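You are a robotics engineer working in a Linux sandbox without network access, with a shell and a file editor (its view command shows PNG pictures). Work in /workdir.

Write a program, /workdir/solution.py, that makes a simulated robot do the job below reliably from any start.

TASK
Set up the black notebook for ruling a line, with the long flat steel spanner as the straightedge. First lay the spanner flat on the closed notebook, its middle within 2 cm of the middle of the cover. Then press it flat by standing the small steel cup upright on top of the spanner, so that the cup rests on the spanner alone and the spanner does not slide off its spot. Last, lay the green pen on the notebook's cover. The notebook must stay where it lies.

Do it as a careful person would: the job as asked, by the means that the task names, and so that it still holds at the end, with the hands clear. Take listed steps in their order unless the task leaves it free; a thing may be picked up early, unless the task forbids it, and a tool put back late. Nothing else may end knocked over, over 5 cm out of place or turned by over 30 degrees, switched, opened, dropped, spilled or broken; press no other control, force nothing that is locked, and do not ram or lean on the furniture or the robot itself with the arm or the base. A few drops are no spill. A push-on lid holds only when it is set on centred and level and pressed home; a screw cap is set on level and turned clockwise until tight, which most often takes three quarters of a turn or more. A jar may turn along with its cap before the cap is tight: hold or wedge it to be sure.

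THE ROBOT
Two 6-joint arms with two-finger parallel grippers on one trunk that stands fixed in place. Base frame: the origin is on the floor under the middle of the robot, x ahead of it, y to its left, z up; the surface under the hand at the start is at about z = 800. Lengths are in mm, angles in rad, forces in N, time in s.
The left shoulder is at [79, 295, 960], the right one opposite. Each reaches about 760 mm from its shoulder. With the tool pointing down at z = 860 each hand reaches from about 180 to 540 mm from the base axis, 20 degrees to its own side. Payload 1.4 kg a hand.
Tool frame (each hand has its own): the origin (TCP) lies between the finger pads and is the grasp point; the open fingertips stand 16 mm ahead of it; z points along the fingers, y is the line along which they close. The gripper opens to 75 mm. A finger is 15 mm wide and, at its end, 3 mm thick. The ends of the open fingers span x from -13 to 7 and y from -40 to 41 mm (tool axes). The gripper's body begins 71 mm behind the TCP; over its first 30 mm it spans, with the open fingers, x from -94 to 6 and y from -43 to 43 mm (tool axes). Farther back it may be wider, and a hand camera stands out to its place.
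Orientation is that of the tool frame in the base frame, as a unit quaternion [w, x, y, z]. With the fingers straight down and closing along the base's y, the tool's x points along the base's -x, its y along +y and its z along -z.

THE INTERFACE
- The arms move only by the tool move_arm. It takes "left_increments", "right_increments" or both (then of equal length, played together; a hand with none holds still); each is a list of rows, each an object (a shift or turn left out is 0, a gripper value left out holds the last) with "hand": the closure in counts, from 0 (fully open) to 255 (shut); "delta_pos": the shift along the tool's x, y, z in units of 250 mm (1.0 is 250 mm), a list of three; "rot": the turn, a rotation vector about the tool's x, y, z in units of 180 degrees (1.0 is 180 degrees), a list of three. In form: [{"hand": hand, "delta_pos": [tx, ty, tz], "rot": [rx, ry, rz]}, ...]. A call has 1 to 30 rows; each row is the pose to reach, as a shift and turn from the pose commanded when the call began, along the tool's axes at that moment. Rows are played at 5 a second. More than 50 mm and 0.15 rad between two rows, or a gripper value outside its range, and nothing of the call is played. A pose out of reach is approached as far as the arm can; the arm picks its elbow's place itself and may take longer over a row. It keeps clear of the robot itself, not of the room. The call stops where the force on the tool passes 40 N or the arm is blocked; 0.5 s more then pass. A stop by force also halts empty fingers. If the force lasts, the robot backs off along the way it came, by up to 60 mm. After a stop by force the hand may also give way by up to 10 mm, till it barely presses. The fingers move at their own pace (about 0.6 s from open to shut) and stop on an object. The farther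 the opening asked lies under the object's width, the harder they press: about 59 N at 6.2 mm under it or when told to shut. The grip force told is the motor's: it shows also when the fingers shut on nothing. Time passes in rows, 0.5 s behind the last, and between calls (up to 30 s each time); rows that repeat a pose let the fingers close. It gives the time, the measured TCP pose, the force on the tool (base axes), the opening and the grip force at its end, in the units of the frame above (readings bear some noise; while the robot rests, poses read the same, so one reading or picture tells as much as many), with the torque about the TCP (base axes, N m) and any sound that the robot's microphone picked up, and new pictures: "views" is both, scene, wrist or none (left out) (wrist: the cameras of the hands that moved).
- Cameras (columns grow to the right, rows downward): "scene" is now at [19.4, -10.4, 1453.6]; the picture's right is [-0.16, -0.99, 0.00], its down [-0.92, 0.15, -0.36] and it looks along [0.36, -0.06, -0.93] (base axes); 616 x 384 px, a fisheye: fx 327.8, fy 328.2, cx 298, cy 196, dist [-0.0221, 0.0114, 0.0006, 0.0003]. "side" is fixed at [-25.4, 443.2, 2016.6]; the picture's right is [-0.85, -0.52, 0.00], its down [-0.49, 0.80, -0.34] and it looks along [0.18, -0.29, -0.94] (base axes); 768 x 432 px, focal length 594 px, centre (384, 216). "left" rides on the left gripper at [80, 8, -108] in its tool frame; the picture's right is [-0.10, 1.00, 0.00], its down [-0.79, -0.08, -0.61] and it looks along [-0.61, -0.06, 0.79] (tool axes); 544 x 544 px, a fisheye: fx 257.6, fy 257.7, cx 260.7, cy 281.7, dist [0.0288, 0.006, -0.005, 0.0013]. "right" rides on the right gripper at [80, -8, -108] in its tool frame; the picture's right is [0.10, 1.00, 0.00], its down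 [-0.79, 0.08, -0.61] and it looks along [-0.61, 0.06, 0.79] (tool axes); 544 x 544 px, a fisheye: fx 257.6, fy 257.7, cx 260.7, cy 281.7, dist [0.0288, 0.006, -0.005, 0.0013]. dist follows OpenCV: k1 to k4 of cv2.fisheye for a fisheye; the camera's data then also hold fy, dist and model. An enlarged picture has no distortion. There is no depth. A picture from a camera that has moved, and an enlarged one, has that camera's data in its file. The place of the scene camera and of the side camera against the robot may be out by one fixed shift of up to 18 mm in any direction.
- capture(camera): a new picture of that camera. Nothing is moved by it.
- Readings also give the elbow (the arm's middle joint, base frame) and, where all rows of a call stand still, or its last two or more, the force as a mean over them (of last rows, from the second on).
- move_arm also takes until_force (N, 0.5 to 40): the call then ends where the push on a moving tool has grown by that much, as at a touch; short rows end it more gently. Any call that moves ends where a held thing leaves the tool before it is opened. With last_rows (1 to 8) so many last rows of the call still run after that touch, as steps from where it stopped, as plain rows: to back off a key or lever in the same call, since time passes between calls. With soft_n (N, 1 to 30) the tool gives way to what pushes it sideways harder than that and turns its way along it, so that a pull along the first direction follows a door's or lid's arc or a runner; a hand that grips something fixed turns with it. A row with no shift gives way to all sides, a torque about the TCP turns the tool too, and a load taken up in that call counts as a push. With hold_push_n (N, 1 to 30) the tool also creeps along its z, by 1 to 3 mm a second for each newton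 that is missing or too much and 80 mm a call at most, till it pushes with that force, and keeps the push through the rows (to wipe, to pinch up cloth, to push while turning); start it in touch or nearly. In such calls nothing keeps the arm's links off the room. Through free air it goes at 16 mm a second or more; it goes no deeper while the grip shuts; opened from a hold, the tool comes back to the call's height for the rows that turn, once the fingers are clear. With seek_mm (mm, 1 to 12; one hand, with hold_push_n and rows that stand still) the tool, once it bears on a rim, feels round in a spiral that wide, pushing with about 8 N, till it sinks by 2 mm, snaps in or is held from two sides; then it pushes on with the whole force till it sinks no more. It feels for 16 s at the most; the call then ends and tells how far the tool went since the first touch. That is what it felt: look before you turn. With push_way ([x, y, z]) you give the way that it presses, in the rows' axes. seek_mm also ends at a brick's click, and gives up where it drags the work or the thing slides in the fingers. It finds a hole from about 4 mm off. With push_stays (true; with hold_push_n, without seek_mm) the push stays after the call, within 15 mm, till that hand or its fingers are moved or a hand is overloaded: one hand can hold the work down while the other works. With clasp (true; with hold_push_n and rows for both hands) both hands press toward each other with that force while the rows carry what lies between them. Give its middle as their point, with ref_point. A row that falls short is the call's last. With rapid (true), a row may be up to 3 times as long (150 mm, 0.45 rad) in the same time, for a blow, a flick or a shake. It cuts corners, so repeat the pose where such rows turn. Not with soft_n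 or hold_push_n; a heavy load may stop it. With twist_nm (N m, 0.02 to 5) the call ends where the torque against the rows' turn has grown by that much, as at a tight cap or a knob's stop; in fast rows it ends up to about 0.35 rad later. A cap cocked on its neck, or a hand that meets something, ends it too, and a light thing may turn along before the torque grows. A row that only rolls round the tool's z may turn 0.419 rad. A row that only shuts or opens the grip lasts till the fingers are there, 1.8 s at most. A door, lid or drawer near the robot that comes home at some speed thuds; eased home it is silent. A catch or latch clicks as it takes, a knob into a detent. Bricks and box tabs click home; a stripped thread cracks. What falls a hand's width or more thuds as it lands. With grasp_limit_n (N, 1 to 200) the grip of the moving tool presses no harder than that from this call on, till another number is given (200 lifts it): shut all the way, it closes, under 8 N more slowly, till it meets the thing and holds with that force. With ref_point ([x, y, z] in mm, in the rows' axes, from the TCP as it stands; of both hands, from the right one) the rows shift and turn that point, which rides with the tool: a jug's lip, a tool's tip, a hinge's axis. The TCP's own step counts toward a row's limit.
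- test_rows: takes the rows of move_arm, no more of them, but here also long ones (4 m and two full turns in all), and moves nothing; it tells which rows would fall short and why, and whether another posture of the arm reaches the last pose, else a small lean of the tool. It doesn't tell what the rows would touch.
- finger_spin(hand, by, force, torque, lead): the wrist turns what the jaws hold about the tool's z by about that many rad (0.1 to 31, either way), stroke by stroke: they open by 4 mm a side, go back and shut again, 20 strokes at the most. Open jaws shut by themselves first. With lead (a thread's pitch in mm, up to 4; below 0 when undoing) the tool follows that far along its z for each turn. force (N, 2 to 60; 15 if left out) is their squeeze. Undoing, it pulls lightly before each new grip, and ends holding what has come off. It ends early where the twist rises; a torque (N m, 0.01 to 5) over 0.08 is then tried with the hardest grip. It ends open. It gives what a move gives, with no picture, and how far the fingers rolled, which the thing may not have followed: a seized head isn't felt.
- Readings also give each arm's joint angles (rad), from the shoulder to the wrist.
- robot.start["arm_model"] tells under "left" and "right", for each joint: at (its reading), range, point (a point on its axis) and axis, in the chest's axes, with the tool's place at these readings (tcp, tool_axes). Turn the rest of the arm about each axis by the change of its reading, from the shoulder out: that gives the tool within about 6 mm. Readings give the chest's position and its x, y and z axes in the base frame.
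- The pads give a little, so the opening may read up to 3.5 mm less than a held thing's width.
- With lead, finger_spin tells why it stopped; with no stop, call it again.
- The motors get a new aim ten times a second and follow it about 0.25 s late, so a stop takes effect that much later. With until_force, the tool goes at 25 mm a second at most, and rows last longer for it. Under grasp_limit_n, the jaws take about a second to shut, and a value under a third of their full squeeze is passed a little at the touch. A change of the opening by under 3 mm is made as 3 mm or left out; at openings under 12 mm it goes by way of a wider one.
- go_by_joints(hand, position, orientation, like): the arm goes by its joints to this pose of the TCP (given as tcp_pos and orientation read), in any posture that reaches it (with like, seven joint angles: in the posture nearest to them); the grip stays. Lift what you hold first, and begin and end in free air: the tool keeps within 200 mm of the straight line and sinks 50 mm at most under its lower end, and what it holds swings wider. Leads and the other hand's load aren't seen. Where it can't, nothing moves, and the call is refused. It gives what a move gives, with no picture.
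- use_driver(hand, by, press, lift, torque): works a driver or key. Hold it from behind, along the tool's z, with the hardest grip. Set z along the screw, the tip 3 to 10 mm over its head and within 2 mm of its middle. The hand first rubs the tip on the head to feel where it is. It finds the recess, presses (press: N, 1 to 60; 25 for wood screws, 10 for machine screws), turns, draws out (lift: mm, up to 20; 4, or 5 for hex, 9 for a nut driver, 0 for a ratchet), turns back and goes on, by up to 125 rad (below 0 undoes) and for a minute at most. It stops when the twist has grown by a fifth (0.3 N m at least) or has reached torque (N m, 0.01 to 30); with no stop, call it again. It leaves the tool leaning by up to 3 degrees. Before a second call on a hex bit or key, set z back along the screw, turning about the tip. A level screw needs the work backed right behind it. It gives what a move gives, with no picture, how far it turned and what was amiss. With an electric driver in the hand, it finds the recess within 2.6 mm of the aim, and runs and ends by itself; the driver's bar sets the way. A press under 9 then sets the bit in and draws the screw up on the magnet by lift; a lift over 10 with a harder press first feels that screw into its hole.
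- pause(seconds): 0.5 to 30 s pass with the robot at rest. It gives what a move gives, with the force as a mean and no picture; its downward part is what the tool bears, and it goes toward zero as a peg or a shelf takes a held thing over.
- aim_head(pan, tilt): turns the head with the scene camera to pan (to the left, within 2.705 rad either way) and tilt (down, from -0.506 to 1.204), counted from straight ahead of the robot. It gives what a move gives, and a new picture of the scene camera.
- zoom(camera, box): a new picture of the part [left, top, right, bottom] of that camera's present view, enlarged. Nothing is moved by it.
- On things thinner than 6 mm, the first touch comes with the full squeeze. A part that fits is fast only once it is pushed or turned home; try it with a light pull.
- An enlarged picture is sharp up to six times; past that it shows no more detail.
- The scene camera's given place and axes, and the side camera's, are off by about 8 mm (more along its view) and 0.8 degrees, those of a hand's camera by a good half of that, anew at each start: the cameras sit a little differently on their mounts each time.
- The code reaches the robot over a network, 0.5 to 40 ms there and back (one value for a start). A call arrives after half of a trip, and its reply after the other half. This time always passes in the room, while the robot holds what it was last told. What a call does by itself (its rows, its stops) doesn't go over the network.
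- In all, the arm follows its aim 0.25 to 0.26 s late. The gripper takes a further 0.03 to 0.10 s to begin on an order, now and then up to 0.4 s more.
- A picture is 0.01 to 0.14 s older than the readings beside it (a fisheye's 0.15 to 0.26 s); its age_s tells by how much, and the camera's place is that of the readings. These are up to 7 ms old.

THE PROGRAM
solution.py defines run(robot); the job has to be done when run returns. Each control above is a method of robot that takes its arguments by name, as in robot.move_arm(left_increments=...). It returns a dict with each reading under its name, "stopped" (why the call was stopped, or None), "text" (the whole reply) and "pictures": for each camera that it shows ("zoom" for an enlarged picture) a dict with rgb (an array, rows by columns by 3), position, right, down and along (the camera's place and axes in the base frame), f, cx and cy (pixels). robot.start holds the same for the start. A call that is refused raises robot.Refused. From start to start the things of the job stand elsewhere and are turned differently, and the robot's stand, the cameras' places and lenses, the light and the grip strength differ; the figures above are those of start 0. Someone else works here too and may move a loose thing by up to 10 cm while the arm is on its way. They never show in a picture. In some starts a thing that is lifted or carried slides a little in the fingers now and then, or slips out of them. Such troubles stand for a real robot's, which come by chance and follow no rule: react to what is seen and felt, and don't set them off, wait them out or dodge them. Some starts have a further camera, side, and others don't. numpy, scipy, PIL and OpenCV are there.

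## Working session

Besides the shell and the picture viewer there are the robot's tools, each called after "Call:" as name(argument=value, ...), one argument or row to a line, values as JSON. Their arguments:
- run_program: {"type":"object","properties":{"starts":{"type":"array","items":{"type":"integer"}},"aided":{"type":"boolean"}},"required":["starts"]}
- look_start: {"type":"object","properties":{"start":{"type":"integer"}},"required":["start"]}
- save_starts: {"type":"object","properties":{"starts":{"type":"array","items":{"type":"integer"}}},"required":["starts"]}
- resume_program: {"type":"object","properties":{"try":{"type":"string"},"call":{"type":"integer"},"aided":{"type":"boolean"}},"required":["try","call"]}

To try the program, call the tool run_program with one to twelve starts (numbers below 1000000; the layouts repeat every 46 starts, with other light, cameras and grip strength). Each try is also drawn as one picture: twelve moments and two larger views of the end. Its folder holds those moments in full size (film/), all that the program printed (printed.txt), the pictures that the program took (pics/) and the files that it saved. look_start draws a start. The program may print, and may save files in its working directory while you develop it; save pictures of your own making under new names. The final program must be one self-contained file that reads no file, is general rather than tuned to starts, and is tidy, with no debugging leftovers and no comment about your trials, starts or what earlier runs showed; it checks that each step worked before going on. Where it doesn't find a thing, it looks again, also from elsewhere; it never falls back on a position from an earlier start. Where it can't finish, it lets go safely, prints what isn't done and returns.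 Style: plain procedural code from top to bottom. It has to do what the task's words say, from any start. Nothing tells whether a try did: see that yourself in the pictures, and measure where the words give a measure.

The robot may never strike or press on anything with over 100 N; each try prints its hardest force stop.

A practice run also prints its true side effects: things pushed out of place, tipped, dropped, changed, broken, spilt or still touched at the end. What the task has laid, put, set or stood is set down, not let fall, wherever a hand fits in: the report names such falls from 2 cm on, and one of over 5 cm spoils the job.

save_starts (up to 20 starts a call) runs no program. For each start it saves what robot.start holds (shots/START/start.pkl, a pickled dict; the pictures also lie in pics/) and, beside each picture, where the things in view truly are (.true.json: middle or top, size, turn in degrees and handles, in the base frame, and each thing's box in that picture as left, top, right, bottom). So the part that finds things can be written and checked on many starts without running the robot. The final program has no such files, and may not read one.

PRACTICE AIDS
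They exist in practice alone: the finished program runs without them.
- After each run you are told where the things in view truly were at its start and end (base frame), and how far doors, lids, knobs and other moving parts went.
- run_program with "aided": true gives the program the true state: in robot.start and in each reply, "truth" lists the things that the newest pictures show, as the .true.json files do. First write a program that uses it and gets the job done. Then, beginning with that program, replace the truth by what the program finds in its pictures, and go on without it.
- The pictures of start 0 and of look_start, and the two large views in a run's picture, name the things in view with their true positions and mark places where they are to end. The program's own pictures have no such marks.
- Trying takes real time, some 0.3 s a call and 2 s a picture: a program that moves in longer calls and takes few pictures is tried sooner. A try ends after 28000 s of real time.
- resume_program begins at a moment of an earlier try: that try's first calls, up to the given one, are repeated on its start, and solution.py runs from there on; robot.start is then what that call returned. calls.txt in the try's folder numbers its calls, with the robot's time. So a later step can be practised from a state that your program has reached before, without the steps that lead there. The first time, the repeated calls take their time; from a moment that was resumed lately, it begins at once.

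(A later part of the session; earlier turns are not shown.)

```bash
cd /workdir && sed -n 1,600p solution.py
```

```text
"""Lay the spanner on the notebook, stand the cup on the spanner, then lay the pen on the cover.

Things are found by fitting their outlines to the edges in a picture. One Kalman filter holds their
poses together with the errors of the head camera and of the arms' joints, so each look also tells
where a hand truly is. Heights are felt by touch. Poses are 4 x 4 matrices in mm; a small change of
a pose is six numbers, a shift and a turn about the pose's own origin.
"""
import cv2
import numpy as np
from scipy import linalg, ndimage

TABLE = 800.0
HANDS = ("left", "right")
SIDE = {"left": 1, "right": -1}
STEPS = ("spanner", "cup", "pen")
THINGS = ("notebook",) + STEPS
GOES_ON = {"spanner": "notebook", "cup": "spanner", "pen": "notebook"}
ATTEMPTS = 20

# Heights of a thing's origin over what it lies on and of its top over its origin, and its reach.
REST = {"notebook": 12.5, "spanner": 3.7, "cup": 0.0, "pen": 5.3}
TOP = {"notebook": 1.0, "spanner": 5.5, "cup": 40.0, "pen": 6.0}
RADIUS = {"notebook": 132.0, "spanner": 88.0, "cup": 25.0, "pen": 72.0}
COVER = np.array([74.0, 105.0])
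MIDDLE = np.array([-2.0, 0.0])
SHANK_TOP = 2.0
CLUTTER_HEIGHT = 70.0

# The grip on each thing: its width, the openings round it, the fingertips' height, the most lean.
WIDTH = {"spanner": 14.0, "cup": 46.0, "pen": 10.6}
OPENING = {"spanner": 36.0, "cup": 75.0, "pen": 34.0}
RELEASE = {"spanner": 34.0, "cup": 75.0, "pen": 27.0}
TIP_HEIGHT = {"spanner": 1.0, "cup": 17.0, "pen": 1.0}
MOST_LEAN = {"spanner": 0.45, "cup": 0.65, "pen": 0.45}
GRIP_FORCE = 40

# How far off its seat a thing may be let go: on the spanner, on the notebook, on the table.
LEEWAY = {"spanner": [10, 2, 4], "notebook": [6, 6, 10], None: [30, 30, 30]}
LONGEST_STEP = np.array([15, 15, 30, 0.06, 0.06, 0.06])

# In tool axes: where the fingers pinch, their foremost corner, and a finger from its tip back
# (z, thickness, and x of the edge away from the camera).
PINCH = np.array([1.0, 0.0, 14.0])
TIP = np.array([6.5, 0.0, 16.0])
FINGER = np.array([[16, 0.85, -8.2], [4, 3.45, -19.4], [-8, 5.25, -27.3], [-20, 9.3, -35.2],
                   [-32, 14.5, -42.8], [-44, 19.45, -52.0], [-60, 26.0, -64.0]])

# The filter's state. An arm has six lasting joint errors and six of play, new at each look.
SLOT = {"head": slice(0, 6), "left": slice(6, 18), "right": slice(18, 30),
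        "notebook": slice(30, 36), "spanner": slice(36, 42), "cup": slice(42, 48),
        "pen": slice(48, 54)}
HEAD_ERROR = np.array([11, 11, 13, 0.011, 0.011, 0.011])
JOINT_ERROR = np.radians([1.7] * 6)
JOINT_PLAY = np.radians([0.5, 0.35, 0.35, 0.4, 0.4, 0.4])
JOINTS = [0, 1, 3, 4, 5, 6]

# The table as a grid, and the spots from which the left hand (mirrored: the right) seeks a thing.
CELL = 2.0
WORK_AREA = (190.0, -500.0, 670.0, 460.0)
LOOKOUTS = ((400, 120), (350, 270), (330, 30))

# How far a fit seeks edges in each round (pixels), and the share of an outline that has to show.
COARSE = (12, 9, 6, 4, 3, 2)
FINE = (4, 3, 2, 2)
FOUND = {"notebook": 0.47, "spanner": 0.72, "cup": 0.62, "pen": 0.7}
SURE = 0.8
GRIPPED = 0.33


# ---------------------------------------------------------------- geometry

def turn(vector):
    return cv2.Rodrigues(np.array(vector, float))[0]


def turn_vector(matrix):
    return cv2.Rodrigues(np.ascontiguousarray(matrix))[0].ravel()


def frame(place, yaw=0.0, axes=np.eye(3)):
    pose = np.eye(4)
    pose[:3, :3] = turn([0, 0, yaw]) @ axes
    pose[:3, 3] = place
    return pose


def nudge(pose, change):
    return frame(pose[:3, 3] + change[:3], axes=turn(change[3:]) @ pose[:3, :3])


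def gap(start, end):
    return np.r_[end[:3, 3] - start[:3, 3], turn_vector(end[:3, :3] @ start[:3, :3].T)]


def raised(pose, height):
    return frame([0, 0, height]) @ pose


def carried(pose, points):
    return points @ pose[:3, :3].T + pose[:3, 3]


def lever(arm):
    """Turns a small change about one point into the same change about a point `arm` from it."""
    matrix = np.eye(6)
    matrix[:3, 3:] = np.cross(np.eye(3), arm).T
    return matrix


def wrap(angle):
    return (angle + np.pi) % (2 * np.pi) - np.pi


def yaw_of(pose):
    return np.arctan2(-pose[0, 1], pose[1, 1])


def tilt_of(pose):
    return np.arccos(min(abs(pose[2, 2]), 1))


def is_propped(pose):
    return tilt_of(pose) > 0.06


# ---------------------------------------------------------------- outlines

def trace(corners, spacing, sign=0, layer=0):
    """Edge samples along a line: place, direction, sign (+1: brighter to the left), layer."""
    corners = np.array(corners, float)
    run_up = np.r_[0, np.cumsum(np.linalg.norm(np.diff(corners, axis=0), axis=1))]
    count = max(1, round(run_up[-1] / spacing))
    at = (np.arange(count) + 0.5) * run_up[-1] / count
    piece = np.searchsorted(run_up, at) - 1
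    way = (corners[piece + 1] - corners[piece]) / np.diff(run_up)[piece, None]
    return np.c_[corners[piece] + way * (at - run_up[piece])[:, None], way,
                 np.full(count, sign), np.full(count, layer)]


def arc(centre, radius, first=0.0, last=2 * np.pi):
    angle = np.linspace(first, last, 73)
    return np.array(centre) + radius * np.c_[np.cos(angle), np.sin(angle), 0 * angle]


def notebook_outline(eye):
    """The cover with its spiral on the -x side, and the strokes of its white title."""
    corners = np.c_[COVER * [[-1, -1], [1, -1], [1, 1], [-1, 1]], np.zeros(4)]
    parts = []
    for side, outward in enumerate([(0, -1), (1, 0), (0, 1), (-1, 0)]):
        ends = corners[[side, (side + 1) % 4]]
        spacing = 16 if side == 3 else 8
        if (eye - ends[0])[:2] @ outward > 0:
            parts += [trace(ends, 2 * spacing, -1), trace(ends - [0, 0, 9.5], 2 * spacing)]
        else:
            parts.append(trace(ends, spacing, -1))
    for x, sign in [(-25.2, -1), (-14.9, 1), (2.5, -1), (5.4, 1), (9.8, -1)]:
        parts.append(trace([[x, 40.5, 0], [x, 49.5, 0]], 3, sign))
    for left, right, y, sign in [(-1, 9, 52.2, -1), (10, 19, 52.2, -1), (10, 19, 40.3, 1),
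                                 (22, 29, 52.3, -1), (22, 29, 40.1, 1)]:
        parts.append(trace([[left, y, 0], [right, y, 0]], 3, sign))
    parts += [trace(arc([-7.5, 46.2, 0], 6.1), 4, 1), trace(arc([-7.5, 46.2, 0], 3.4), 4, -1)]
    return np.vstack(parts) - [0, 0, 1.8, 0, 0, 0, 0, 0]


def spanner_outline(eye):
    """The shank along x, the ring at its -x end and the open head at the other."""
    flank = np.array([[-65, 7.1, 0], [-55, 6.4, 0], [-20, 6.6, 0], [30, 7.2, 0], [47, 8, 0],
                      [60, 9.7, 0]])
    ring, head = [-76.3, 0, 5], [72.7, 1.3, 1.3]
    return np.vstack([trace(flank, 4.5), trace(flank * [1, -1, 1], 4.5),
                      trace(arc(ring, 10.4), 4), trace(arc(ring, 7.2), 4),
                      trace(arc(head, 14.5, 0.87, 2.36), 3), trace(arc(head, 14.5, 3.93, 5.85), 3)])


def cup_outline(eye):
    """The rim, and as much of the wall and foot as shows from the eye."""
    parts = [trace(arc([0, 0, 39], 24), 4, 1), trace(arc([0, 0, 39], 21.5), 10, -1)]
    distance, bearing = np.hypot(eye[0], eye[1]), np.arctan2(eye[1], eye[0])
    if distance > 40:
        half = np.arccos(22.5 / distance)
        foot = arc([0, 0, 0.5], 22.4, bearing - half, bearing + half)
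        parts += [trace(foot, 4, 1), trace([foot[0] + [0, 0, 30], foot[0]], 4, 1),
                  trace([foot[-1], foot[-1] + [0, 0, 30]], 4, 1)]
    return np.vstack(parts)


def pen_outline(eye):
    """The green barrel (in the picture's green layer), then the dark grip and the tip toward +x."""
    across = np.array([0, eye[2], -eye[1]]) / np.hypot(eye[1], eye[2])
    along = np.array([1.0, 0, 0])
    parts = [trace([x * along - 3.5 * across, x * along + 3.5 * across], 2, sign, 1)
             for x, sign in [(-62, -1), (19.5, 1)]]
    for side in (1, -1):
        flank = side * across
        barrel = [-58 * along + 5 * flank, 18 * along + 5 * flank]
        nose = [21 * along + 5.2 * flank, 53 * along + 4.6 * flank, 70 * along + flank]
        parts += [trace(barrel, 5.5, -side, 1), trace(nose, 3)]
    return np.vstack(parts)


def finger_outline(opening):
    parts = []
    for side in (1, -1):
        depth, thickness, far = FINGER[:6].T
        face = side * (opening / 2 + 1.15)
        parts += [trace(np.c_[0 * depth + TIP[0], face + side * thickness, depth], 3),
                  trace(np.c_[far, 0 * depth + face, depth][:5], 3.5, -side)]
    return np.vstack(parts)


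def finger_corners(opening, side):
    depth, thickness, far = FINGER.T
    face, near = 0 * depth + side * (opening / 2 + 1.15), 0 * depth + TIP[0]
    return np.r_[np.c_[near, face, depth], np.c_[near, face + side * thickness, depth],
                 np.c_[far, face, depth]]


OUTLINE = {"notebook": notebook_outline, "spanner": spanner_outline, "cup": cup_outline,
           "pen": pen_outline}


def posed_outline(view, outline, pose):
    edges = outline(pose[:3, :3].T @ (view["pose"][:3, 3] - pose[:3, 3]))
    return np.c_[carried(pose, edges[:, :3]), edges[:, 3:6] @ pose[:3, :3].T, edges[:, 6:]]


# ---------------------------------------------------------------- pictures

def make_view(picture):
    """A picture as two layers, log brightness and greenness, with its grain and its camera."""
    red, green, blue = np.log(cv2.GaussianBlur(picture["rgb"].astype(np.float32), (0, 0), 0.7)
                              + 25).transpose(2, 0, 1)
    layers = np.dstack([(red + green + blue) / 3, 2 * green - red - blue])
    lit = picture["rgb"].max(axis=2)[:, 2:] > 12
    grain = np.maximum(1.5 * np.median(abs(layers[:, 2:] - layers[:, :-2])[lit], axis=0), 0.012)
    axes = turn(turn_vector(np.c_[picture["right"], picture["down"], picture["along"]]))
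    return {"layers": layers, "grain": grain, "pose": frame(picture["position"], axes=axes),
            "focus": np.array([picture["f"], picture.get("fy", picture["f"])]),
            "centre": np.array([picture["cx"], picture["cy"]]),
            "fisheye": picture["dist"] if picture.get("model") == "fisheye" else None}


def project(view, points):
    local = (points - view["pose"][:3, 3]) @ view["pose"][:3, :3]
    if view["fisheye"] is None:
        scale = 1 / np.maximum(local[..., 2], 1.0)
    else:
        off_axis = np.hypot(local[..., 0], local[..., 1]) + 1e-9
        angle = np.arctan2(off_axis, local[..., 2])
        scale = angle * np.polyval(np.r_[view["fisheye"][::-1], 1], angle ** 2) / off_axis
    return view["centre"] + view["focus"] * local[..., :2] * scale[..., None]


def sample(view, pixels):
    return cv2.remap(view["layers"], pixels.astype(np.float32), None, cv2.INTER_LINEAR,
                     borderValue=(np.nan, np.nan))


def blanked(view, bodies, margin=3):
    """The view without the parts that these bodies, each a set of points, cover."""
    covered = np.zeros(view["layers"].shape[:2], np.uint8)
    for body in bodies:
        hull = cv2.convexHull(np.clip(project(view, body), -3000, 3000).round().astype(np.int32))
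        cv2.fillConvexPoly(covered, hull, 1)
        cv2.polylines(covered, [hull], True, 1, 2 * margin)
    return dict(view, layers=np.where(covered[..., None], np.float32(np.nan), view["layers"]))


def nearest_edges(view, edges, reach):
    """For each sample: its normal, the way to the edge there, that edge's step, and if it shows."""
    pixels = project(view, edges[:, :3])
    along = project(view, edges[:, :3] + 0.5 * edges[:, 3:6]) - pixels
    along /= np.linalg.norm(along, axis=1, keepdims=True) + 1e-9
    normal = np.c_[along[:, 1], -along[:, 0]]
    ways = np.arange(-reach - 1.5, reach + 1.6, 0.5)
    comb = pixels[:, None] + ways[None, :, None] * normal[:, None]
    rows, layer = np.arange(len(edges)), edges[:, 7].astype(int)
    profile = np.mean([sample(view, comb + k * along[:, None]) for k in range(-2, 3)], axis=0)
    step, ways = profile[:, 4:] - profile[:, :-4], ways[3:-3]
    step = np.where(edges[:, 6:7] == 0, np.hypot(step[..., 0], 0.7 * step[..., 1]),
                    step[rows, :, layer] * edges[:, 6:7])
    step, beside = step[:, 1:-1], np.maximum(step[:, 2:], step[:, :-2])
    seen = np.isfinite(step[:, abs(ways) <= 2]).all(axis=1)
    peaks = np.where(step >= beside, step, 0).clip(0)
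    best = np.argmax(peaks / (peaks + 0.25) * np.exp(-0.5 * (ways / reach) ** 2), axis=1)
    return normal, ways[best], peaks[rows, best] * seen / view["grain"][layer], seen


def polish(view, outline, pose, prior, prior_cov, reaches):
    """Pull an outline onto the picture's edges. Gives its pose, covariance and the share found."""
    prior_weight = np.linalg.inv(prior_cov)
    for reach in reaches:
        edges = posed_outline(view, outline, pose)
        normal, way, strength, _ = nearest_edges(view, edges, reach)
        points = edges[:, None, :3]
        shifts = project(view, points + np.eye(3)) - project(view, points)
        slope = (shifts * normal[:, None]).sum(axis=2)
        slope = np.c_[slope, np.cross(edges[:, :3] - pose[:3, 3], slope)]
        trust = np.clip(strength / 4, 0, 1) ** 2 / (2.5 * max(reach / 3, 1)) ** 2
        change = np.zeros(6)
        for width in (2, 1, 1):
            weight = trust / (1 + (3 * (way - slope @ change) / (width * reach)) ** 2)
            certainty = slope.T @ (slope * weight[:, None]) + prior_weight
            change = np.linalg.solve(certainty,
                                     slope.T @ (weight * way) - prior_weight @ gap(prior, pose))
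        pose = nudge(pose, change)
    _, _, strength, seen = nearest_edges(view, posed_outline(view, outline, pose), 2)
    share = np.clip((strength - 2) / 3, 0, 1).sum() / max(seen.sum(), 0.4 * len(seen))
    return pose, np.linalg.inv(certainty), share


def level_grid(area, level):
    x, y = np.mgrid[area[0]:area[2]:CELL, area[1]:area[3]:CELL]
    return np.dstack([x, y, np.full(x.shape, level)])


def likely_places(view, name, level, area, count):
    """The poses within an area, with the origin at this level, that fit the picture best."""
    edges = OUTLINE[name](np.array([0, 0, 1000.0]))
    pad = int(RADIUS[name] / CELL) + 2
    grid = level_grid(np.array(area) + CELL * pad * np.array([-1, -1, 1, 1]),
                      level + edges[:, 2].mean())
    flat = sample(view, project(view, grid))
    fields = {}
    for layer in np.unique(edges[:, 7]).astype(int):
        by_x, by_y = np.nan_to_num(np.gradient(flat[..., layer] / view["grain"][layer]))
        facing = []
        for angle in np.arange(16) * np.pi / 8:
            cos, sin = np.cos(angle), np.sin(angle)
            step = (by_x * cos + by_y * sin - abs(by_y * cos - by_x * sin)).clip(0) ** 2
            facing.append(cv2.dilate(np.float32(step / (step + 4)), np.ones((2, 2))))
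        facing = np.array([cv2.blur(field, (2, 2), anchor=(0, 0)) for field in facing])
        either = np.maximum(facing, np.roll(facing, 8, axis=0))
        fields[layer, True], fields[layer, False] = facing - facing.mean(0), either - either.mean(0)
    rows, columns = np.array(grid.shape[:2]) - 2 * pad
    best, best_yaw = np.full((rows, columns), -np.inf), np.zeros((rows, columns))
    bearings = np.arctan2(edges[:, 4], edges[:, 3]) + np.where(edges[:, 6] < 0, -1, 1) * np.pi / 2
    for yaw in [0.0] if name == "cup" else np.arange(0, 2 * np.pi, 5 / RADIUS[name]):
        cells = np.rint(edges[:, :3] @ turn([0, 0, yaw]).T / CELL).astype(int) + pad
        normals = np.rint((bearings + yaw) * 8 / np.pi).astype(int) % 16
        score = np.zeros((rows, columns), np.float32)
        for (i, j, _), normal, edge in zip(cells, normals, edges):
            score += fields[edge[7], edge[6] != 0][normal, i:i + rows, j:j + columns]
        best_yaw[score > best] = yaw
        best = np.maximum(best, score)
    places = []
    for _ in range(count):
        i, j = np.unravel_index(np.argmax(best), best.shape)
        places.append(frame([*grid[i + pad, j + pad, :2], level], best_yaw[i, j]))
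        best[max(i - 6, 0):i + 7, max(j - 6, 0):j + 7] = -np.inf
    return places


# ---------------------------------------------------------------- the arms

def forward(model, angles):
    """The tool's pose at these joint angles, and how it changes with each of them."""
    chain, axes, points = np.eye(4), [], []
    for angle, joint in zip(angles, JOINTS):
        axis, point = np.array(model["axis"][joint]), np.array(model["point"][joint])
        axes.append(chain[:3, :3] @ axis)
        points.append(carried(chain, point))
        swing = turn(axis * (angle - model["at"][joint]))
        chain = chain @ frame(point - swing @ point, axes=swing)
    tool = chain @ frame(model["tcp"], axes=turn(turn_vector(np.array(model["tool_axes"]).T)))
    slope = np.r_[np.cross(axes, tool[:3, 3] - points).T, np.transpose(axes)]
    return frame(model["chest"]) @ tool, slope


def bearing_from_base(model, pose):
    offset = pose[:3, 3] - model["chest"] - model["point"][0]
    return np.arctan2(offset[1], offset[0])


def motor_angles(world, hand, pose):
    """The joint readings at which the tool truly has this pose, and their margin to a limit."""
    model = world["model"][hand]
    bearing = bearing_from_base(model, pose)
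    angles = np.array([-SIDE[hand] * bearing, 0.4, 1.6, 0.8, 1.57,
                       SIDE[hand] * wrap(yaw_of(pose) - bearing)])
    scale = np.array([1, 1, 1, 200, 200, 200])
    for _ in range(20):
        tool, slope = forward(model, angles)
        miss, slope = gap(tool, pose) * scale, slope * scale[:, None]
        if abs(miss).max() < 0.5:
            break
        change = np.linalg.solve(slope.T @ slope + 100 * np.eye(6), slope.T @ miss)
        angles = angles + change / max(1, abs(change).max() / 0.4)
    angles = angles - joint_errors(world, hand)
    low, high = np.array(model["range"])[JOINTS].T
    low[2] += 0.3
    return angles, np.minimum(angles - low, high - angles).min() if abs(miss).max() < 0.5 else -1.0


def joint_errors(world, hand):
    return world["error"][SLOT[hand]].reshape(2, 6).sum(axis=0)


def correction(world, hand, angles):
    """Takes the tool's pose as read at these joint readings to its true pose."""
    model = world["model"][hand]
    return (forward(model, angles + joint_errors(world, hand))[0]
            @ np.linalg.inv(forward(model, angles)[0]))


def read_angles(world, hand):
    return np.array(world["reading"][hand + "_joint angles"])[JOINTS]


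def read_pose(world, hand):
    w, x, y, z = world["reading"][hand + "_orientation"]
    sine = np.linalg.norm([x, y, z])
    axes = turn(2 * np.arctan2(sine, w) * np.array([x, y, z]) / sine)
    return frame(world["reading"][hand + "_tcp_pos"], axes=axes)


def tool_pose(world, hand):
    return correction(world, hand, read_angles(world, hand)) @ read_pose(world, hand)


def upward_force(world, hand):
    return world["reading"][hand + "_wrist_force"][2]


def opening_of(world, hand):
    return world["reading"][hand + "_gripper_width"]


# ---------------------------------------------------------------- the filter

def restart(world, part, spread):
    """Drop what the filter knows of one part of its state."""
    world["error"][part] = 0
    world["cov"][part, :] = 0
    world["cov"][:, part] = 0
    world["cov"][part, part] = np.diag(np.square(spread))


def camera_link(world, view, pose):
    """How each error in the state displaces a thing at this pose, as the view shows it."""
    link = np.zeros((6, len(world["error"])))
    camera = view["camera"]
    if camera == "head":
        link[:, SLOT[camera]] = -lever(pose[:3, 3] - view["pose"][:3, 3])
    else:
        tool, slope = forward(world["model"][camera], read_angles(world, camera))
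        link[:, SLOT[camera]] = -np.tile(lever(pose[:3, 3] - tool[:3, 3]) @ slope, 2)
    return link


def placed_view(world, view):
    """The view with its camera where the filter now takes it to be."""
    camera = view["camera"]
    if camera == "head":
        return dict(view, pose=nudge(view["pose"], world["error"][SLOT[camera]]))
    return dict(view, pose=tool_pose(world, camera) @ world["mount"][camera])


def seen_from(world, name, other):
    """A thing's pose in the frame of another."""
    return np.linalg.inv(world["pose"][other]) @ world["pose"][name]


def resting(world, name, pose):
    """The pose laid on whatever is under it, and the spread of such a guess.

    A thing that reaches onto the notebook from beside it is propped on the cover's edge.
    """
    pose = frame([*pose[:2, 3], TABLE + REST[name]], 0.0 if name == "cup" else yaw_of(pose))
    play = [0.7, 0.01, 0.01]
    if name != "notebook" and "notebook" in world["pose"]:
        reach = RADIUS[name] - 3
        ways = arc([0, 0, 0], 1)[::1 if name == "cup" else 36]
        foot = np.multiply.outer(np.linspace(0, reach, 40), ways).reshape(-1, 3)
        on_cover = carried(np.linalg.solve(world["pose"]["notebook"], pose), foot)[:, :2]
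        props = foot[(abs(on_cover) < COVER).all(axis=1)]
        if len(props) and props[0].any():
            distance = np.linalg.norm(props[0])
            slope = REST["notebook"] / (reach + distance)
            axes = turn(np.cross(props[0], [0, 0, slope / distance]))
            pose, play = pose @ frame([0, 0, slope * reach], axes=axes), [3, slope / 2, slope / 2]
        elif len(props) and name == "cup":
            pose = raised(pose, REST["notebook"] + REST["spanner"] + SHANK_TOP)
            play = [2.5, 0.1, 0.1]
        elif len(props):
            pose, play = raised(pose, REST["notebook"]), [2, 0.04, 0.04]
    return pose, np.r_[30, 30, play, 0.3]


def expect(world, name, pose):
    """Enter a thing anew, lying about here."""
    world["pose"][name], spread = resting(world, name, pose)
    restart(world, SLOT[name], spread)


def body_points(name, pose):
    """Points that span a thing."""
    if name == "cup":
        return carried(pose, np.r_[arc([0, 0, 0], 23)[::4], arc([0, 0, 40], 24)[::4]])
    half = {"notebook": (80, 105), "spanner": (87, 11), "pen": (71, 6)}[name]
    x, y = (np.linspace(-size, size, 2 + int(size / 5)) for size in half)
    return carried(pose, np.stack(np.meshgrid(x, y, [-REST[name], TOP[name]]), -1).reshape(-1, 3))


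def uncovered(world, view, name):
    """The view, placed, without the things that may hide this one."""
    bodies = [body_points(other, pose) for other, pose in world["pose"].items()
              if name != "cup" and other not in (name, "notebook")]
    if view["camera"] in world["held"]:
        held, grip = world["held"][view["camera"]]
        bodies.append(body_points(held, tool_pose(world, view["camera"]) @ grip))
    return blanked(placed_view(world, view), bodies)


def fit_from(world, view, name, seed):
    """Fit a thing from this seed, free to lie anywhere near it. Also gives its resting pose."""
    ray = seed[:3, 3] - view["pose"][:3, 3]
    lift = resting(world, name, seed)[0][2, 3] - seed[2, 3]
    centre, spread = resting(world, name, frame(ray * lift / ray[2]) @ seed)
    link = camera_link(world, view, centre)
    cov = 4 * link @ world["cov"] @ link.T + np.diag(spread ** 2)
    start = frame(seed[:3, 3], axes=centre[:3, :3])
    return *polish(view, OUTLINE[name], start, centre, cov, COARSE), centre


def variants(world, name, seed):
    """What a rough match may stand for: a thing end for end, a pen's shadow, a cup that leans."""
    if name != "cup":
        return [seed @ frame([0, aside, 0], yaw) for yaw in (0, np.pi)
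                for aside in ((0, -4, 4) if name == "pen" else (0,))]
    beside = [frame(shift) @ seed for shift in arc([0, 0, 0], 14)[:-1:9]]
    return [seed] + [pose for pose in beside if is_propped(resting(world, name, pose)[0])]


def thing_link(world, view, name, pose):
    """How the state displaces a thing in a view, its own error included, and that spread."""
    link = camera_link(world, view, pose)
    link[:, SLOT[name]] = np.eye(6)
    return link, link @ world["cov"] @ link.T


def has_moved(world, view, name, fit):
    change = gap(world["pose"][name], fit[0])
    return change @ np.linalg.solve(thing_link(world, view, name, fit[0])[1] + fit[1], change) > 25


def take_in(world, view, name, fit):
    """Bring a fit into the filter. A thing that is not where it was is entered anew."""
    if has_moved(world, view, name, fit):
        expect(world, name, fit[3])
    link, cov = thing_link(world, view, name, fit[0])
    pose, fit_cov, _ = polish(view, OUTLINE[name], fit[0], world["pose"][name], cov, FINE)
    gain = world["cov"] @ link.T @ np.linalg.inv(cov)
    world["error"] += gain @ gap(world["pose"][name], pose)
    world["cov"] -= gain @ (cov - fit_cov) @ gain.T
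    for thing in world["pose"]:
        world["pose"][thing] = nudge(world["pose"][thing], world["error"][SLOT[thing]])
        world["error"][SLOT[thing]] = 0


def sight(world, view, name, reach, least):
    """Find a thing up to `reach` from where it is thought to be. True if a fit scores `least`.

    A fit that says that the thing has moved must be the better for it, most of all for the
    notebook, of which a hand sees little. So must a cup among the jars, which look much like it.
    """
    def score(fit):
        doubt = 0.15 if name == "notebook" and view["camera"] != "head" else 0.04
        among_jars = name == "cup" and value_at(world["clutter"], fit[3][:3, 3])
        return (fit[2] - doubt * has_moved(world, view, name, fit) - 0.2 * among_jars
                - 0.001 * np.linalg.norm(gap(guess, fit[0])[:2]))

    view, guess = uncovered(world, view, name), world["pose"][name]
    cov = thing_link(world, view, name, guess)[1]
    fits = [(*polish(view, OUTLINE[name], guess, guess, cov, COARSE[2:]), guess),
            fit_from(world, view, name, guess)]
    area = np.r_[guess[:2, 3] - reach, guess[:2, 3] + reach]
    for shift in (0, 13, -13, 26, -26, 39) if reach else ():
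        if shift and max(map(score, fits)) >= SURE or abs(shift) > 14 + 2 * np.sqrt(cov[2, 2]):
            break
        for place in likely_places(view, name, guess[2, 3] + shift, area, 2):
            fits += [fit_from(world, view, name, seed) for seed in variants(world, name, place)]
    best = max(fits, key=score)
    if score(best) < least:
        return False
    take_in(world, view, name, best)
    return True


def find_mount(world, hand, picture):
    """Fit the fingers' outline to learn how the camera truly sits on the hand."""
    view = make_view(picture)
    view["pose"] = np.linalg.inv(read_pose(world, hand)) @ view["pose"]
    edges = finger_outline(opening_of(world, hand))
    root = lever(-view["pose"][:3, 3]) * [7, 7, 7, 0.006, 0.006, 0.006]
    starts = np.mgrid[-8:9:4, -8:9:4, -18:19:6].reshape(3, -1).T @ view["pose"][:3, :3].T
    fingers, _, share = max((polish(view, lambda eye: edges, frame(start), np.eye(4), root @ root.T,
                                    COARSE[2:]) for start in starts), key=lambda fit: fit[2])
    if share > world["mount_share"].get(hand, -1):
        world["mount"][hand] = np.linalg.inv(fingers) @ view["pose"]
```

```bash
cd /workdir && sed -n 600,1144p solution.py
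```

```text
        world["mount"][hand] = np.linalg.inv(fingers) @ view["pose"]
        world["mount_share"][hand] = share


def hand_view(world, hand, picture):
    """A hand camera's picture in tool axes, without the gripper and the lens's rim."""
    view = dict(make_view(picture), pose=world["mount"][hand], camera=hand)
    rows, columns = np.indices(view["layers"].shape[:2])
    view["layers"][np.hypot(columns - view["centre"][0], rows - view["centre"][1]) > 280] = np.nan
    view["layers"][rows > project(view, np.array([TIP[0], 0, -55]))[1]] = np.nan
    return blanked(view, [finger_corners(opening_of(world, hand), side) for side in (1, -1)])


def new_world(start):
    """All that is known: readings, the filter, the things' poses, what is held and done."""
    world = {"reading": start, "error": np.zeros(54), "cov": np.eye(54), "pose": {}, "held": {},
             "done": [], "tried": [], "mount": {}, "mount_share": {}, "looked_at": {},
             "clutter": np.zeros(level_grid(WORK_AREA, TABLE).shape[:2], bool),
             "model": {hand: dict(start["arm_model"][hand], chest=np.array(start["chest position"]))
                       for hand in HANDS}}
    restart(world, SLOT["head"], HEAD_ERROR)
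    for hand in HANDS:
        restart(world, SLOT[hand], np.r_[JOINT_ERROR, JOINT_PLAY])
        find_mount(world, hand, start["pictures"][hand])
        world["looked_at"][hand] = read_angles(world, hand)
    return world


def find_grip(world, view):
    """Fit the held thing, which may have slid or swung between the fingers. True if it is there."""
    name, grip = world["held"][view["camera"]]
    root = (lever(grip[:3, 3] - PINCH) @ linalg.block_diag(grip[:3, :3], grip[:3, :3])
            * [6, 1.0, 2.5, 0.02, 0.08, 0.02])
    fits = [polish(view, OUTLINE[name], grip, grip, root @ root.T, COARSE[2:])]
    for slide, sink, swing in np.mgrid[-2:3, -1:1, -2:3:2].reshape(3, -1).T:
        start = nudge(grip, root @ [slide, 0, 2 * sink, 0, swing, 0])
        fits.append(polish(view, OUTLINE[name], start, grip, root @ root.T, COARSE[1:]))
    pose, _, share = max(fits, key=lambda fit: fit[2] + 0.07 * (fit is fits[0]))
    if share >= GRIPPED:
        world["held"][view["camera"]] = name, pose
    return share >= GRIPPED


# ---------------------------------------------------------------- room to move

def cells_of(points):
    return np.rint((points[..., :2] - WORK_AREA[:2]) / CELL).astype(np.int32)


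def value_at(grid, points):
    cells = np.clip(cells_of(points), 0, np.array(grid.shape) - 1)
    return grid[cells[..., 0], cells[..., 1]]


def map_table(world, view):
    """Mark where the table is bare, and where something stands that is no part of the job."""
    view = placed_view(world, view)
    pixels = project(view, level_grid(WORK_AREA, TABLE))
    flat = cv2.GaussianBlur(sample(view, pixels), (0, 0), 1.0)
    rough = ~(np.sqrt(np.square(np.gradient(flat, axis=(0, 1))).sum(axis=(0, 3))) < 0.045)
    bodies = [body_points(name, pose) for name, pose in world["pose"].items()]
    known = np.isnan(sample(blanked(view, bodies, 5), pixels)[..., 0]) & np.isfinite(flat[..., 0])
    patches, _ = ndimage.label(~ndimage.binary_dilation(rough | known, iterations=2))
    smooth = (np.bincount(patches.ravel())[patches] > 2500) & (patches > 0)
    beside = patches[ndimage.binary_dilation(known, iterations=6) & smooth]
    front = np.argmax((patches == np.bincount(beside, minlength=1).argmax()).sum(axis=1) > 40)
    world["bare"] = smooth
    world["clutter"] = ndimage.binary_opening(
        ~ndimage.binary_dilation(smooth | known, iterations=2), iterations=4, border_value=1)
    world["bare"][:front], world["clutter"][:front + 15] = False, False


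def height_map(world, without=None):
    """The height of what stands on each cell of the table, with a margin round it."""
    heights = np.where(world["clutter"], TABLE + CLUTTER_HEIGHT, TABLE)
    for name, pose in world["pose"].items():
        if name != without:
            hull = cv2.convexHull(cells_of(body_points(name, pose))[:, ::-1].copy())
            top = cv2.fillConvexPoly(np.zeros_like(heights), hull, pose[2, 3] + TOP[name])
            heights = np.maximum(heights, top)
    return ndimage.maximum_filter(heights, 7)


def hand_points(world, hand, opening):
    """Points on the fingers, the gripper's body and the camera, in tool axes."""
    body = np.mgrid[-94:7:20, -43:44:21.5, -71:-70].reshape(3, -1).T
    camera = world["mount"][hand][:3, 3] + np.mgrid[-20:21:20, -20:21:20, 15:16].reshape(3, -1).T
    return np.r_[finger_corners(opening, 1), finger_corners(opening, -1), body, camera]


def headroom(heights, points):
    return (points[..., 2] - value_at(heights, points)).min()


def height_doubt(world, hand, pose):
    """How far the tool's true height may be out at this pose."""
    slope = np.tile(forward(world["model"][hand], motor_angles(world, hand, pose)[0])[1][2], 2)
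    return np.sqrt(slope @ world["cov"][SLOT[hand], SLOT[hand]] @ slope)


# ---------------------------------------------------------------- planning

def hand_on(name, seat, lean):
    """The tool's pose when it holds a thing that lies at `seat`, heading along the seat's x."""
    axes = turn([0, -lean, 0]) @ np.diag([-1.0, 1.0, -1.0])
    place = -axes @ PINCH
    place[2] = TIP_HEIGHT[name] - REST[name] - (axes @ TIP)[2]
    if not is_propped(seat):
        seat = frame(seat[:3, 3], yaw_of(seat))
    return seat @ frame(place, axes=axes)


def grasp_seats(name):
    """The ways to take a thing, in its own frame."""
    count = 18 if name == "cup" else 2
    return [frame([0, 0, 0], 2 * np.pi * step / count) for step in range(count)]


def home_seats(world, name):
    """The seats for a thing, in the frame of the thing that it goes on.

    The spanner lies a little off the middle, away from the arms, to leave room for laying the pen.
    """
    if name == "cup":
        return [frame([0, 0, SHANK_TOP], yaw) for yaw in (0, np.pi)]
    if name == "spanner":
        shoulder = np.r_[world["model"]["left"]["point"][0], 1]
        spots = [(-5 * np.sign(np.linalg.solve(world["pose"]["notebook"], shoulder)[0]), 0)]
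    else:
        taken = seen_from(world, "spanner", "notebook")[0, 3] - MIDDLE[0]
        spots = [(across, along) for across in (-53, 53) for along in (-25, 25)
                 if abs(across - taken) > 51]
    return [frame([*MIDDLE + spot, REST[name]], yaw)
            for spot in spots for yaw in (np.pi / 2, -np.pi / 2)]


def seat_cost(world, hand, name, heights, seat, lean):
    """How awkward a seat is for a hand; infinite if it is out of reach."""
    pose = hand_on(name, seat, lean)
    margin = min(motor_angles(world, hand, raised(pose, height))[1] for height in (0, 60))
    if margin < 0.06 or tilt_of(pose) > MOST_LEAN[name] + 0.1:
        return np.inf
    points = carried(pose, hand_points(world, hand, RELEASE[name]))
    room = headroom(heights, points[points[:, 2] > TABLE + 25])
    return max(0, 0.35 - margin) + np.clip((6 - room) / 20, 0, 1) + abs(pose[2, 1])


def cheapest_move(world, hand, name, heights, sources, targets):
    """The least awkward way for one hand between two sets of seats: cost, lean, source, target."""
    best = (np.inf, 0, 0, 0)
    for lean in np.arange(0.15, MOST_LEAN[name] + 0.01, 0.1):
        if lean < best[0]:
            costs = [[seat_cost(world, hand, name, heights, seat, lean) for seat in seats]
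                     for seats in (sources, targets)]
            repeats = world["tried"].count((name, hand, lean))
            cost = lean + sum(map(min, costs)) + 0.07 * repeats ** 2
            best = min(best, (cost, lean, *map(np.argmin, costs)))
    return best


def free_seats(world, name, count):
    """Seats on the bare table that are handy for both arms, the handiest first."""
    room = ndimage.distance_transform_edt(np.pad(world["bare"], 1))[1:-1, 1:-1] * CELL
    ranked = []
    for x, y, yaw in np.mgrid[240:560:20, -200:160:20, -1.2:1.3:0.4].reshape(3, -1).T:
        seat = frame([x, y, TABLE + REST[name]], yaw)
        ends = value_at(room, carried(seat, np.outer(np.linspace(-1, 1, 9), [RADIUS[name], 0, 0])))
        clear = min(ends.min(), ends[4] - 12)
        if clear > 16:
            reach = max(np.linalg.norm(seat[:2, 3] - model["point"][0][:2])
                        for model in world["model"].values())
            ranked.append((max(reach, 460) + 25 * abs(yaw) - 3 * min(clear, 45), x, y, yaw))
    return [frame([x, y, TABLE + REST[name]], yaw) for _, x, y, yaw in sorted(ranked)[:count]]


def plan_move(world, name, aside=False):
    """The next move of a thing: to its home, or to a free spot where the other hand can take it.

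    Gives the hand, its lean, the seat at the thing, and the seat to go to with the thing under it.
    """
    heights = height_map(world, without=name)
    grasps = grasp_seats(name)
    sources = [world["pose"][name] @ seat for seat in grasps]
    base, homes = GOES_ON[name], home_seats(world, name)
    targets = [world["pose"][base] @ seat for seat in homes]
    plans = []
    for hand in () if aside else HANDS:
        cost, lean, source, target = cheapest_move(world, hand, name, heights, sources, targets)
        plans.append((cost, hand, lean, grasps[source], homes[target], base))
    for spot in free_seats(world, name, 40):
        if plans and min(plan[0] for plan in plans) < 1.0:
            break
        for hand, other in (HANDS, HANDS[::-1]):
            onward = 0 if aside else cheapest_move(world, other, name, heights, [spot], targets)[0]
            if onward < np.inf:
                cost, lean, source, _ = cheapest_move(world, hand, name, heights, sources, [spot])
                plans.append((0.5 + max(cost, onward), hand, lean, grasps[source], spot, None))
    cost, *plan = min(plans, key=lambda plan: plan[0], default=[np.inf])
    if cost == np.inf:
        raise RuntimeError(f"no hand can take the {name} where it has to go")
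    return plan


# ---------------------------------------------------------------- moving

def play(robot, world, hand, poses, opening=None, **options):
    """One call that leads the tool through these poses, given as they would read."""
    now, rows = read_pose(world, hand), []
    for pose in poses:
        step = np.linalg.solve(now, pose)
        rows.append({"delta_pos": (step[:3, 3] / 250).tolist(),
                     "rot": (turn_vector(step[:3, :3]) / np.pi).tolist()})
        if opening is not None:
            rows[-1]["hand"] = round(255 * (1 - opening / 75))
    reply = world["reading"] = robot.move_arm(**{hand + "_increments": rows}, **options)
    if hand in world["held"] and opening_of(world, hand) < WIDTH[world["held"][hand][0]] - 6:
        raise RuntimeError(f"the {world['held'].pop(hand)[0]} slipped out of the fingers")
    if reply["stopped"]:
        raise RuntimeError(f"the {hand} arm was stopped: {reply['stopped']}")
    return reply


def set_fingers(robot, world, hand, opening, **options):
    play(robot, world, hand, [read_pose(world, hand)] * 2, opening, **options)


def way_between(world, hand, start, end, pace):
    """Poses along a straight line, turning the way that keeps the wrist inside its range."""
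    bearings = [bearing_from_base(world["model"][hand], pose) for pose in (start, end)]
    spin = np.diff([bearing + wrap(yaw_of(pose) - bearing)
                    for bearing, pose in zip(bearings, (start, end))])[0]
    lean = turn_vector(turn([0, 0, -spin]) @ end[:3, :3] @ start[:3, :3].T)
    shift = end[:3, 3] - start[:3, 3]
    count = 1 + int(max(np.linalg.norm(shift) / pace,
                        np.hypot(spin, np.linalg.norm(lean)) / (pace / 300)))
    return [frame(start[:3, 3] + part * shift, part * spin, turn(part * lean) @ start[:3, :3])
            for part in np.arange(1, count + 1) / count]


def go(robot, world, hand, goal, tolerance=5.0):
    """Take the tool straight to a true pose, making up for what friction leaves."""
    end = np.linalg.solve(correction(world, hand, motor_angles(world, hand, goal)[0]), goal)
    pace = 20 if hand in world["held"] else 32
    for _ in range(4):
        way = way_between(world, hand, read_pose(world, hand), end, pace)
        for first in range(0, len(way), 24):
            play(robot, world, hand, way[first:first + 24])
        miss = gap(read_pose(world, hand), end)
        if np.linalg.norm(miss * [1, 1, 0.6, 100, 100, 100]) < tolerance:
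            break


def travel(robot, world, hand, goal, tolerance=5.0):
    """Go to a pose, no higher on the way than is needed to clear what stands there."""
    start = tool_pose(world, hand)
    if np.linalg.norm(gap(start, goal)[:2]) > 15:
        points = hand_points(world, hand, opening_of(world, hand))
        if hand in world["held"]:
            points = np.r_[points, body_points(*world["held"][hand])]
        heights = height_map(world)
        level = 15 + 2 * height_doubt(world, hand, goal) + max(
            pose[2, 3] - headroom(heights, carried(pose, points))
            for pose in way_between(world, hand, start, goal, 10))
        for pose in (start, goal):
            if pose[2, 3] < level - 4:
                go(robot, world, hand, raised(pose, level - pose[2, 3]), 6)
    go(robot, world, hand, goal, tolerance)


def lower(robot, world, hand, goal, floor):
    """Sink in small steps, steering for `goal`, to `floor` above it. True if a touch came first.

    A touch shows as the tool lagging ever more behind its steps; that push is taken off again.
    Friction also makes it lag, so the higher the tool still is, the more lag or force is asked for.
    """
    lag = 0.0
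    for _ in range(60):
        before = tool_pose(world, hand)
        height = before[2, 3] - goal[2, 3]
        if height < floor + 1.5:
            return False
        near = height < 8 and lag > 1.5
        step = gap(before, goal) * (0 if near else 0.7)
        step[2] = -3.0
        shift_tool(robot, world, hand, step)
        lag = max(0, lag + 2.6 - (before[2, 3] - tool_pose(world, hand)[2, 3]))
        if lag > np.clip(4 + 3 * height, 4, 24) or lag > 3 and upward_force(world, hand) > 8:
            ease = lag + 3 if hand in world["held"] else lag / 2
            shift_tool(robot, world, hand, np.r_[0, 0, ease, 0, 0, 0])
            return True
    raise RuntimeError(f"the {hand} arm does not come down")


def shift_tool(robot, world, hand, change):
    """One short step of the tool, given in the room's true axes."""
    tool = tool_pose(world, hand)
    change = np.clip(change, -LONGEST_STEP, LONGEST_STEP)
    play(robot, world, hand, [read_pose(world, hand) @ np.linalg.solve(tool, nudge(tool, change))])


def rise(robot, world, hand, pose, height):
    """Go straight up from a pose, slowly at first so that the fingers keep their line."""
    for _ in range(12):
        step = gap(tool_pose(world, hand), pose)
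        if step[2] < -14:
            break
        shift_tool(robot, world, hand, np.r_[0.7 * step[:2], 6, 0.7 * step[3:]])
    go(robot, world, hand, raised(pose, height))


def park(robot, world, hand):
    """Take a hand out to its side, clear of the work and of the head camera's view."""
    goal = frame([250, 480 * SIDE[hand], 1000], 0.3 * SIDE[hand], np.diag([-1.0, 1.0, -1.0]))
    if np.linalg.norm(gap(tool_pose(world, hand), goal)[:3]) > 60:
        (travel if "bare" in world else go)(robot, world, hand, goal, 25)


# ---------------------------------------------------------------- looking

def hand_picture(robot, world, hand):
    """A view from a hand at rest. The farther its joints have gone, the less is known of them."""
    picture = play(robot, world, hand, [read_pose(world, hand)], views="wrist")["pictures"][hand]
    if opening_of(world, hand) > 70 and world["mount_share"][hand] < 0.88:
        find_mount(world, hand, picture)
    lasting = slice(SLOT[hand].start, SLOT[hand].start + 6)
    gone = np.linalg.norm(read_angles(world, hand) - world["looked_at"][hand])
    world["cov"][lasting, lasting] += np.eye(6) * 0.008 ** 2 * gone
    world["looked_at"][hand] = read_angles(world, hand)
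    restart(world, slice(lasting.stop, SLOT[hand].stop), JOINT_PLAY)
    return hand_view(world, hand, picture)


def look(robot, world, hand, name):
    """Find one thing with a hand's camera, along with what the hand holds and what else is near."""
    view = hand_picture(robot, world, hand)
    if hand in world["held"] and not find_grip(world, view) and world["held"][hand][0] == "cup":
        raise RuntimeError("the cup is not seen between the fingers")
    if name is not None and not sight(world, view, name, 130, FOUND[name] - 0.1):
        raise RuntimeError(f"the {name} is not seen from the {hand} hand")
    for other, pose in list(world["pose"].items()):
        if other != name and np.linalg.norm(gap(tool_pose(world, hand), pose)[:3]) < 300:
            sight(world, view, other, 0, SURE)


def enlarged(robot, world, points):
    """An enlarged view from the head that takes in these points."""
    pixels = project(placed_view(world, world["head_view"]), points)
    size = np.array(world["head_view"]["layers"].shape[1::-1])
    low = np.clip(pixels.min(axis=0), 0, size - 40)
    box = np.r_[low, np.clip(pixels.max(axis=0), low + 40, size)].astype(int).tolist()
    return dict(make_view(robot.zoom(camera="scene", box=box)["pictures"]["zoom"]), camera="head")


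def search(world, view, name, closer_view):
    """Look for a thing where it was last seen, then wherever a view shows something like it."""
    if name in world["pose"]:
        if sight(world, closer_view(world["pose"][name]), name, 40, FOUND[name]):
            return
    guesses = likely_places(uncovered(world, view, name), name, TABLE + REST[name], WORK_AREA, 7)
    for least in (SURE, FOUND[name]):
        for guess in guesses:
            expect(world, name, guess)
            if sight(world, closer_view(guess), name, 40, least):
                return
    del world["pose"][name]


def survey(robot, world, lookout):
    """Park the hands and find all things from the head; seek missing ones with the hands."""
    def close_up(pose):
        return enlarged(robot, world, arc(pose[:3, 3], max(RADIUS[name], 70) + 45))

    for hand in HANDS:
        park(robot, world, hand)
    if "head_view" not in world:
        picture = robot.aim_head(pan=0.0, tilt=1.05)["pictures"]["scene"]
        world["head_view"] = dict(make_view(picture), camera="head")
    view = enlarged(robot, world, level_grid(WORK_AREA, TABLE)[::20, ::20].reshape(-1, 3))
    for name in ("notebook", "cup", "spanner", "pen"):
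        search(world, view, name, close_up)
    map_table(world, view)
    for hand in HANDS:
        missing = [name for name in THINGS if name not in world["pose"]]
        if missing:
            spot = frame([lookout[0], lookout[1] * SIDE[hand], TABLE + 150])
            travel(robot, world, hand, hand_on("pen", spot, 0.3))
            view = hand_picture(robot, world, hand)
            for name in missing:
                search(world, view, name, lambda pose: view)
            park(robot, world, hand)


# ---------------------------------------------------------------- picking up and setting down

def hover(robot, world, hand, base, goal, height):
    """Hold the tool over goal(), following the thing `base` till a look shows it right there."""
    for _ in range(5):
        if motor_angles(world, hand, goal())[1] < -0.05:
            raise RuntimeError(f"the {hand} arm does not reach far enough")
        travel(robot, world, hand, raised(goal(), height), 3)
        look(robot, world, hand, base)
        miss = gap(tool_pose(world, hand), raised(goal(), height))
        if np.linalg.norm(miss * [1, 1, 0.5, 80, 80, 80]) < 6:
            return
    raise RuntimeError(f"the {hand} hand does not come to rest over its goal")


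def squared_up(grip):
    """A thing's pose in the tool's frame once the fingers have centred it and turned it true."""
    across, up = np.array([0, np.sign(grip[1, 1]), 0]), grip[:3, 2] * [1, 0, 1]
    up /= np.linalg.norm(up)
    return frame(grip[:3, 3] * [1, 0, 1], axes=np.c_[np.cross(across, up), across, up])


def pick_up(robot, world, hand, name, seat, lean):
    """Take a thing at this seat, checking its place on the way down and the grip after the lift."""
    def goal():
        return hand_on(name, world["pose"][name] @ seat, lean)

    planned = goal()
    bearing = bearing_from_base(world["model"][hand], planned)
    overlook = frame([-45 * np.cos(bearing), -45 * np.sin(bearing), 125]) @ planned
    set_fingers(robot, world, hand, 75)
    travel(robot, world, hand, overlook, 10)
    look(robot, world, hand, name)
    set_fingers(robot, world, hand, OPENING[name])
    hover(robot, world, hand, name, goal, 42 if name == "cup" else 26)
    if np.linalg.norm(gap(planned, goal())[:2]) > 40:
        raise RuntimeError(f"the {name} has been moved")
    floor = 0 if name == "cup" else -4 if is_propped(world["pose"][name]) else -15
    lower(robot, world, hand, goal(), floor)
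    look(robot, world, hand, name)
    miss = goal()[:3, :3].T @ gap(tool_pose(world, hand), goal())[:3]
    if (abs(miss) > [10, 8, 9]).any():
        raise RuntimeError(f"the {name} is not between the fingers")
    set_fingers(robot, world, hand, 0, grasp_limit_n=GRIP_FORCE)
    play(robot, world, hand, [read_pose(world, hand)] * 3)
    if abs(opening_of(world, hand) - WIDTH[name]) > 5.5:
        raise RuntimeError(f"the fingers did not close on the {name}")

    tool, pose = tool_pose(world, hand), world["pose"].pop(name)
    world["taken_from"] = pose @ seat
    grip = np.linalg.solve(tool, pose @ seat if name == "cup" else pose)
    world["held"][hand] = name, squared_up(grip)
    rise(robot, world, hand, tool, 25)
    look(robot, world, hand, None)


def set_down(robot, world, hand, seat, base):
    """Set the held thing on a seat, given in the frame of the thing `base`, or on the table."""
    name = world["held"][hand][0]

    def goal():
        place, grip = world["pose"].get(base, np.eye(4)) @ seat, world["held"][hand][1]
        return frame(place[:3, 3], yaw_of(place) + np.pi * (grip[1, 1] < 0)) @ np.linalg.inv(grip)

    doubt = 0 if base else height_doubt(world, hand, goal())
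    hover(robot, world, hand, base, goal, 26 + 2 * doubt)
    for _ in range(4):
        for floor in (14, 6, 0) if base == "spanner" else (-30,):
            touched = lower(robot, world, hand, goal(), floor)
            look(robot, world, hand, base)
        pose = tool_pose(world, hand) @ world["held"][hand][1]
        miss = np.linalg.solve(world["pose"].get(base, np.eye(4)) @ seat, pose[:, 3])
        if (touched or base == "spanner") and (abs(miss[:3]) < LEEWAY[base]).all():
            break
        rise(robot, world, hand, tool_pose(world, hand), 26)
    else:
        raise RuntimeError(f"the {name} does not come to rest on its spot")
    release(robot, world, hand)


def release(robot, world, hand):
    """Open the fingers and draw them up. Tips that bear on the cover lift before they open wide."""
    name, grip = world["held"].pop(hand)
    tool = tool_pose(world, hand)
    set_fingers(robot, world, hand, opening_of(world, hand) + 7)
    if name != "cup":
        shift_tool(robot, world, hand, np.r_[0, 0, 6, 0, 0, 0])
    set_fingers(robot, world, hand, RELEASE[name])
    expect(world, name, tool @ grip)
    rise(robot, world, hand, tool, 55)


def get_clear(robot, world, hand):
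    """After a mishap: put back what the hand holds, open it and lift it off the work."""
    try:
        if hand in world["held"]:
            set_down(robot, world, hand, world["taken_from"], None)
    except (RuntimeError, robot.Refused) as trouble:
        print(trouble)
    try:
        if hand in world["held"]:
            lower(robot, world, hand, frame([0, 0, -150]) @ tool_pose(world, hand), 0)
            release(robot, world, hand)
        elif tool_pose(world, hand)[2, 3] < TABLE + 90:
            set_fingers(robot, world, hand, min(75, max(opening_of(world, hand) + 14, 30)))
            rise(robot, world, hand, tool_pose(world, hand), 55)
    except (RuntimeError, robot.Refused) as trouble:
        print(trouble)


# ---------------------------------------------------------------- the job

def in_place(world, name):
    """Whether a thing was last seen where the job wants it."""
    base = GOES_ON[name]
    if name not in world["pose"] or base not in world["pose"]:
        return False
    pose = seen_from(world, name, base)
    if name == "cup":
        return abs(pose[0, 3]) < 35 and abs(pose[1, 3]) < 7 and tilt_of(world["pose"][name]) < 0.1
    ends = carried(pose, np.outer([-1, 1], [RADIUS[name] - 10, 0, 0]))[:, :2]
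    centred = np.linalg.norm(pose[:2, 3] - MIDDLE) < 14
    return (abs(ends) < COVER).all() and (centred or name == "pen")


def run(robot):
    """Survey, strike off steps that no longer hold, make the next move; till all is done."""
    world = new_world(robot.start)
    for attempt in range(ATTEMPTS + 1):
        try:
            survey(robot, world, LOOKOUTS[attempt % len(LOOKOUTS)])
            while not all(in_place(world, name) for name in world["done"]):
                print(f"the {world['done'].pop()} has to be done again")
            if len(world["done"]) == len(STEPS) or attempt == ATTEMPTS:
                break
            name = STEPS[len(world["done"])]
            for needed in ("notebook", name):
                if needed not in world["pose"]:
                    raise RuntimeError(f"the {needed} is not found")
            in_the_way = name == "spanner" and in_place(world, "cup")
            name = "cup" if in_the_way else name
            hand, lean, grasp, seat, base = plan_move(world, name, aside=in_the_way)
            world["tried"].append((name, hand, lean))
            pick_up(robot, world, hand, name, grasp, lean)
            set_down(robot, world, hand, seat, base)
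            if base:
                world["done"].append(name)
        except (RuntimeError, robot.Refused) as trouble:
            print(trouble)
            for hand in HANDS:
                get_clear(robot, world, hand)
    left_over = STEPS[len(world["done"]):]
    print("Not put in place: " + ", ".join(left_over) if left_over else "The job is done.")
```

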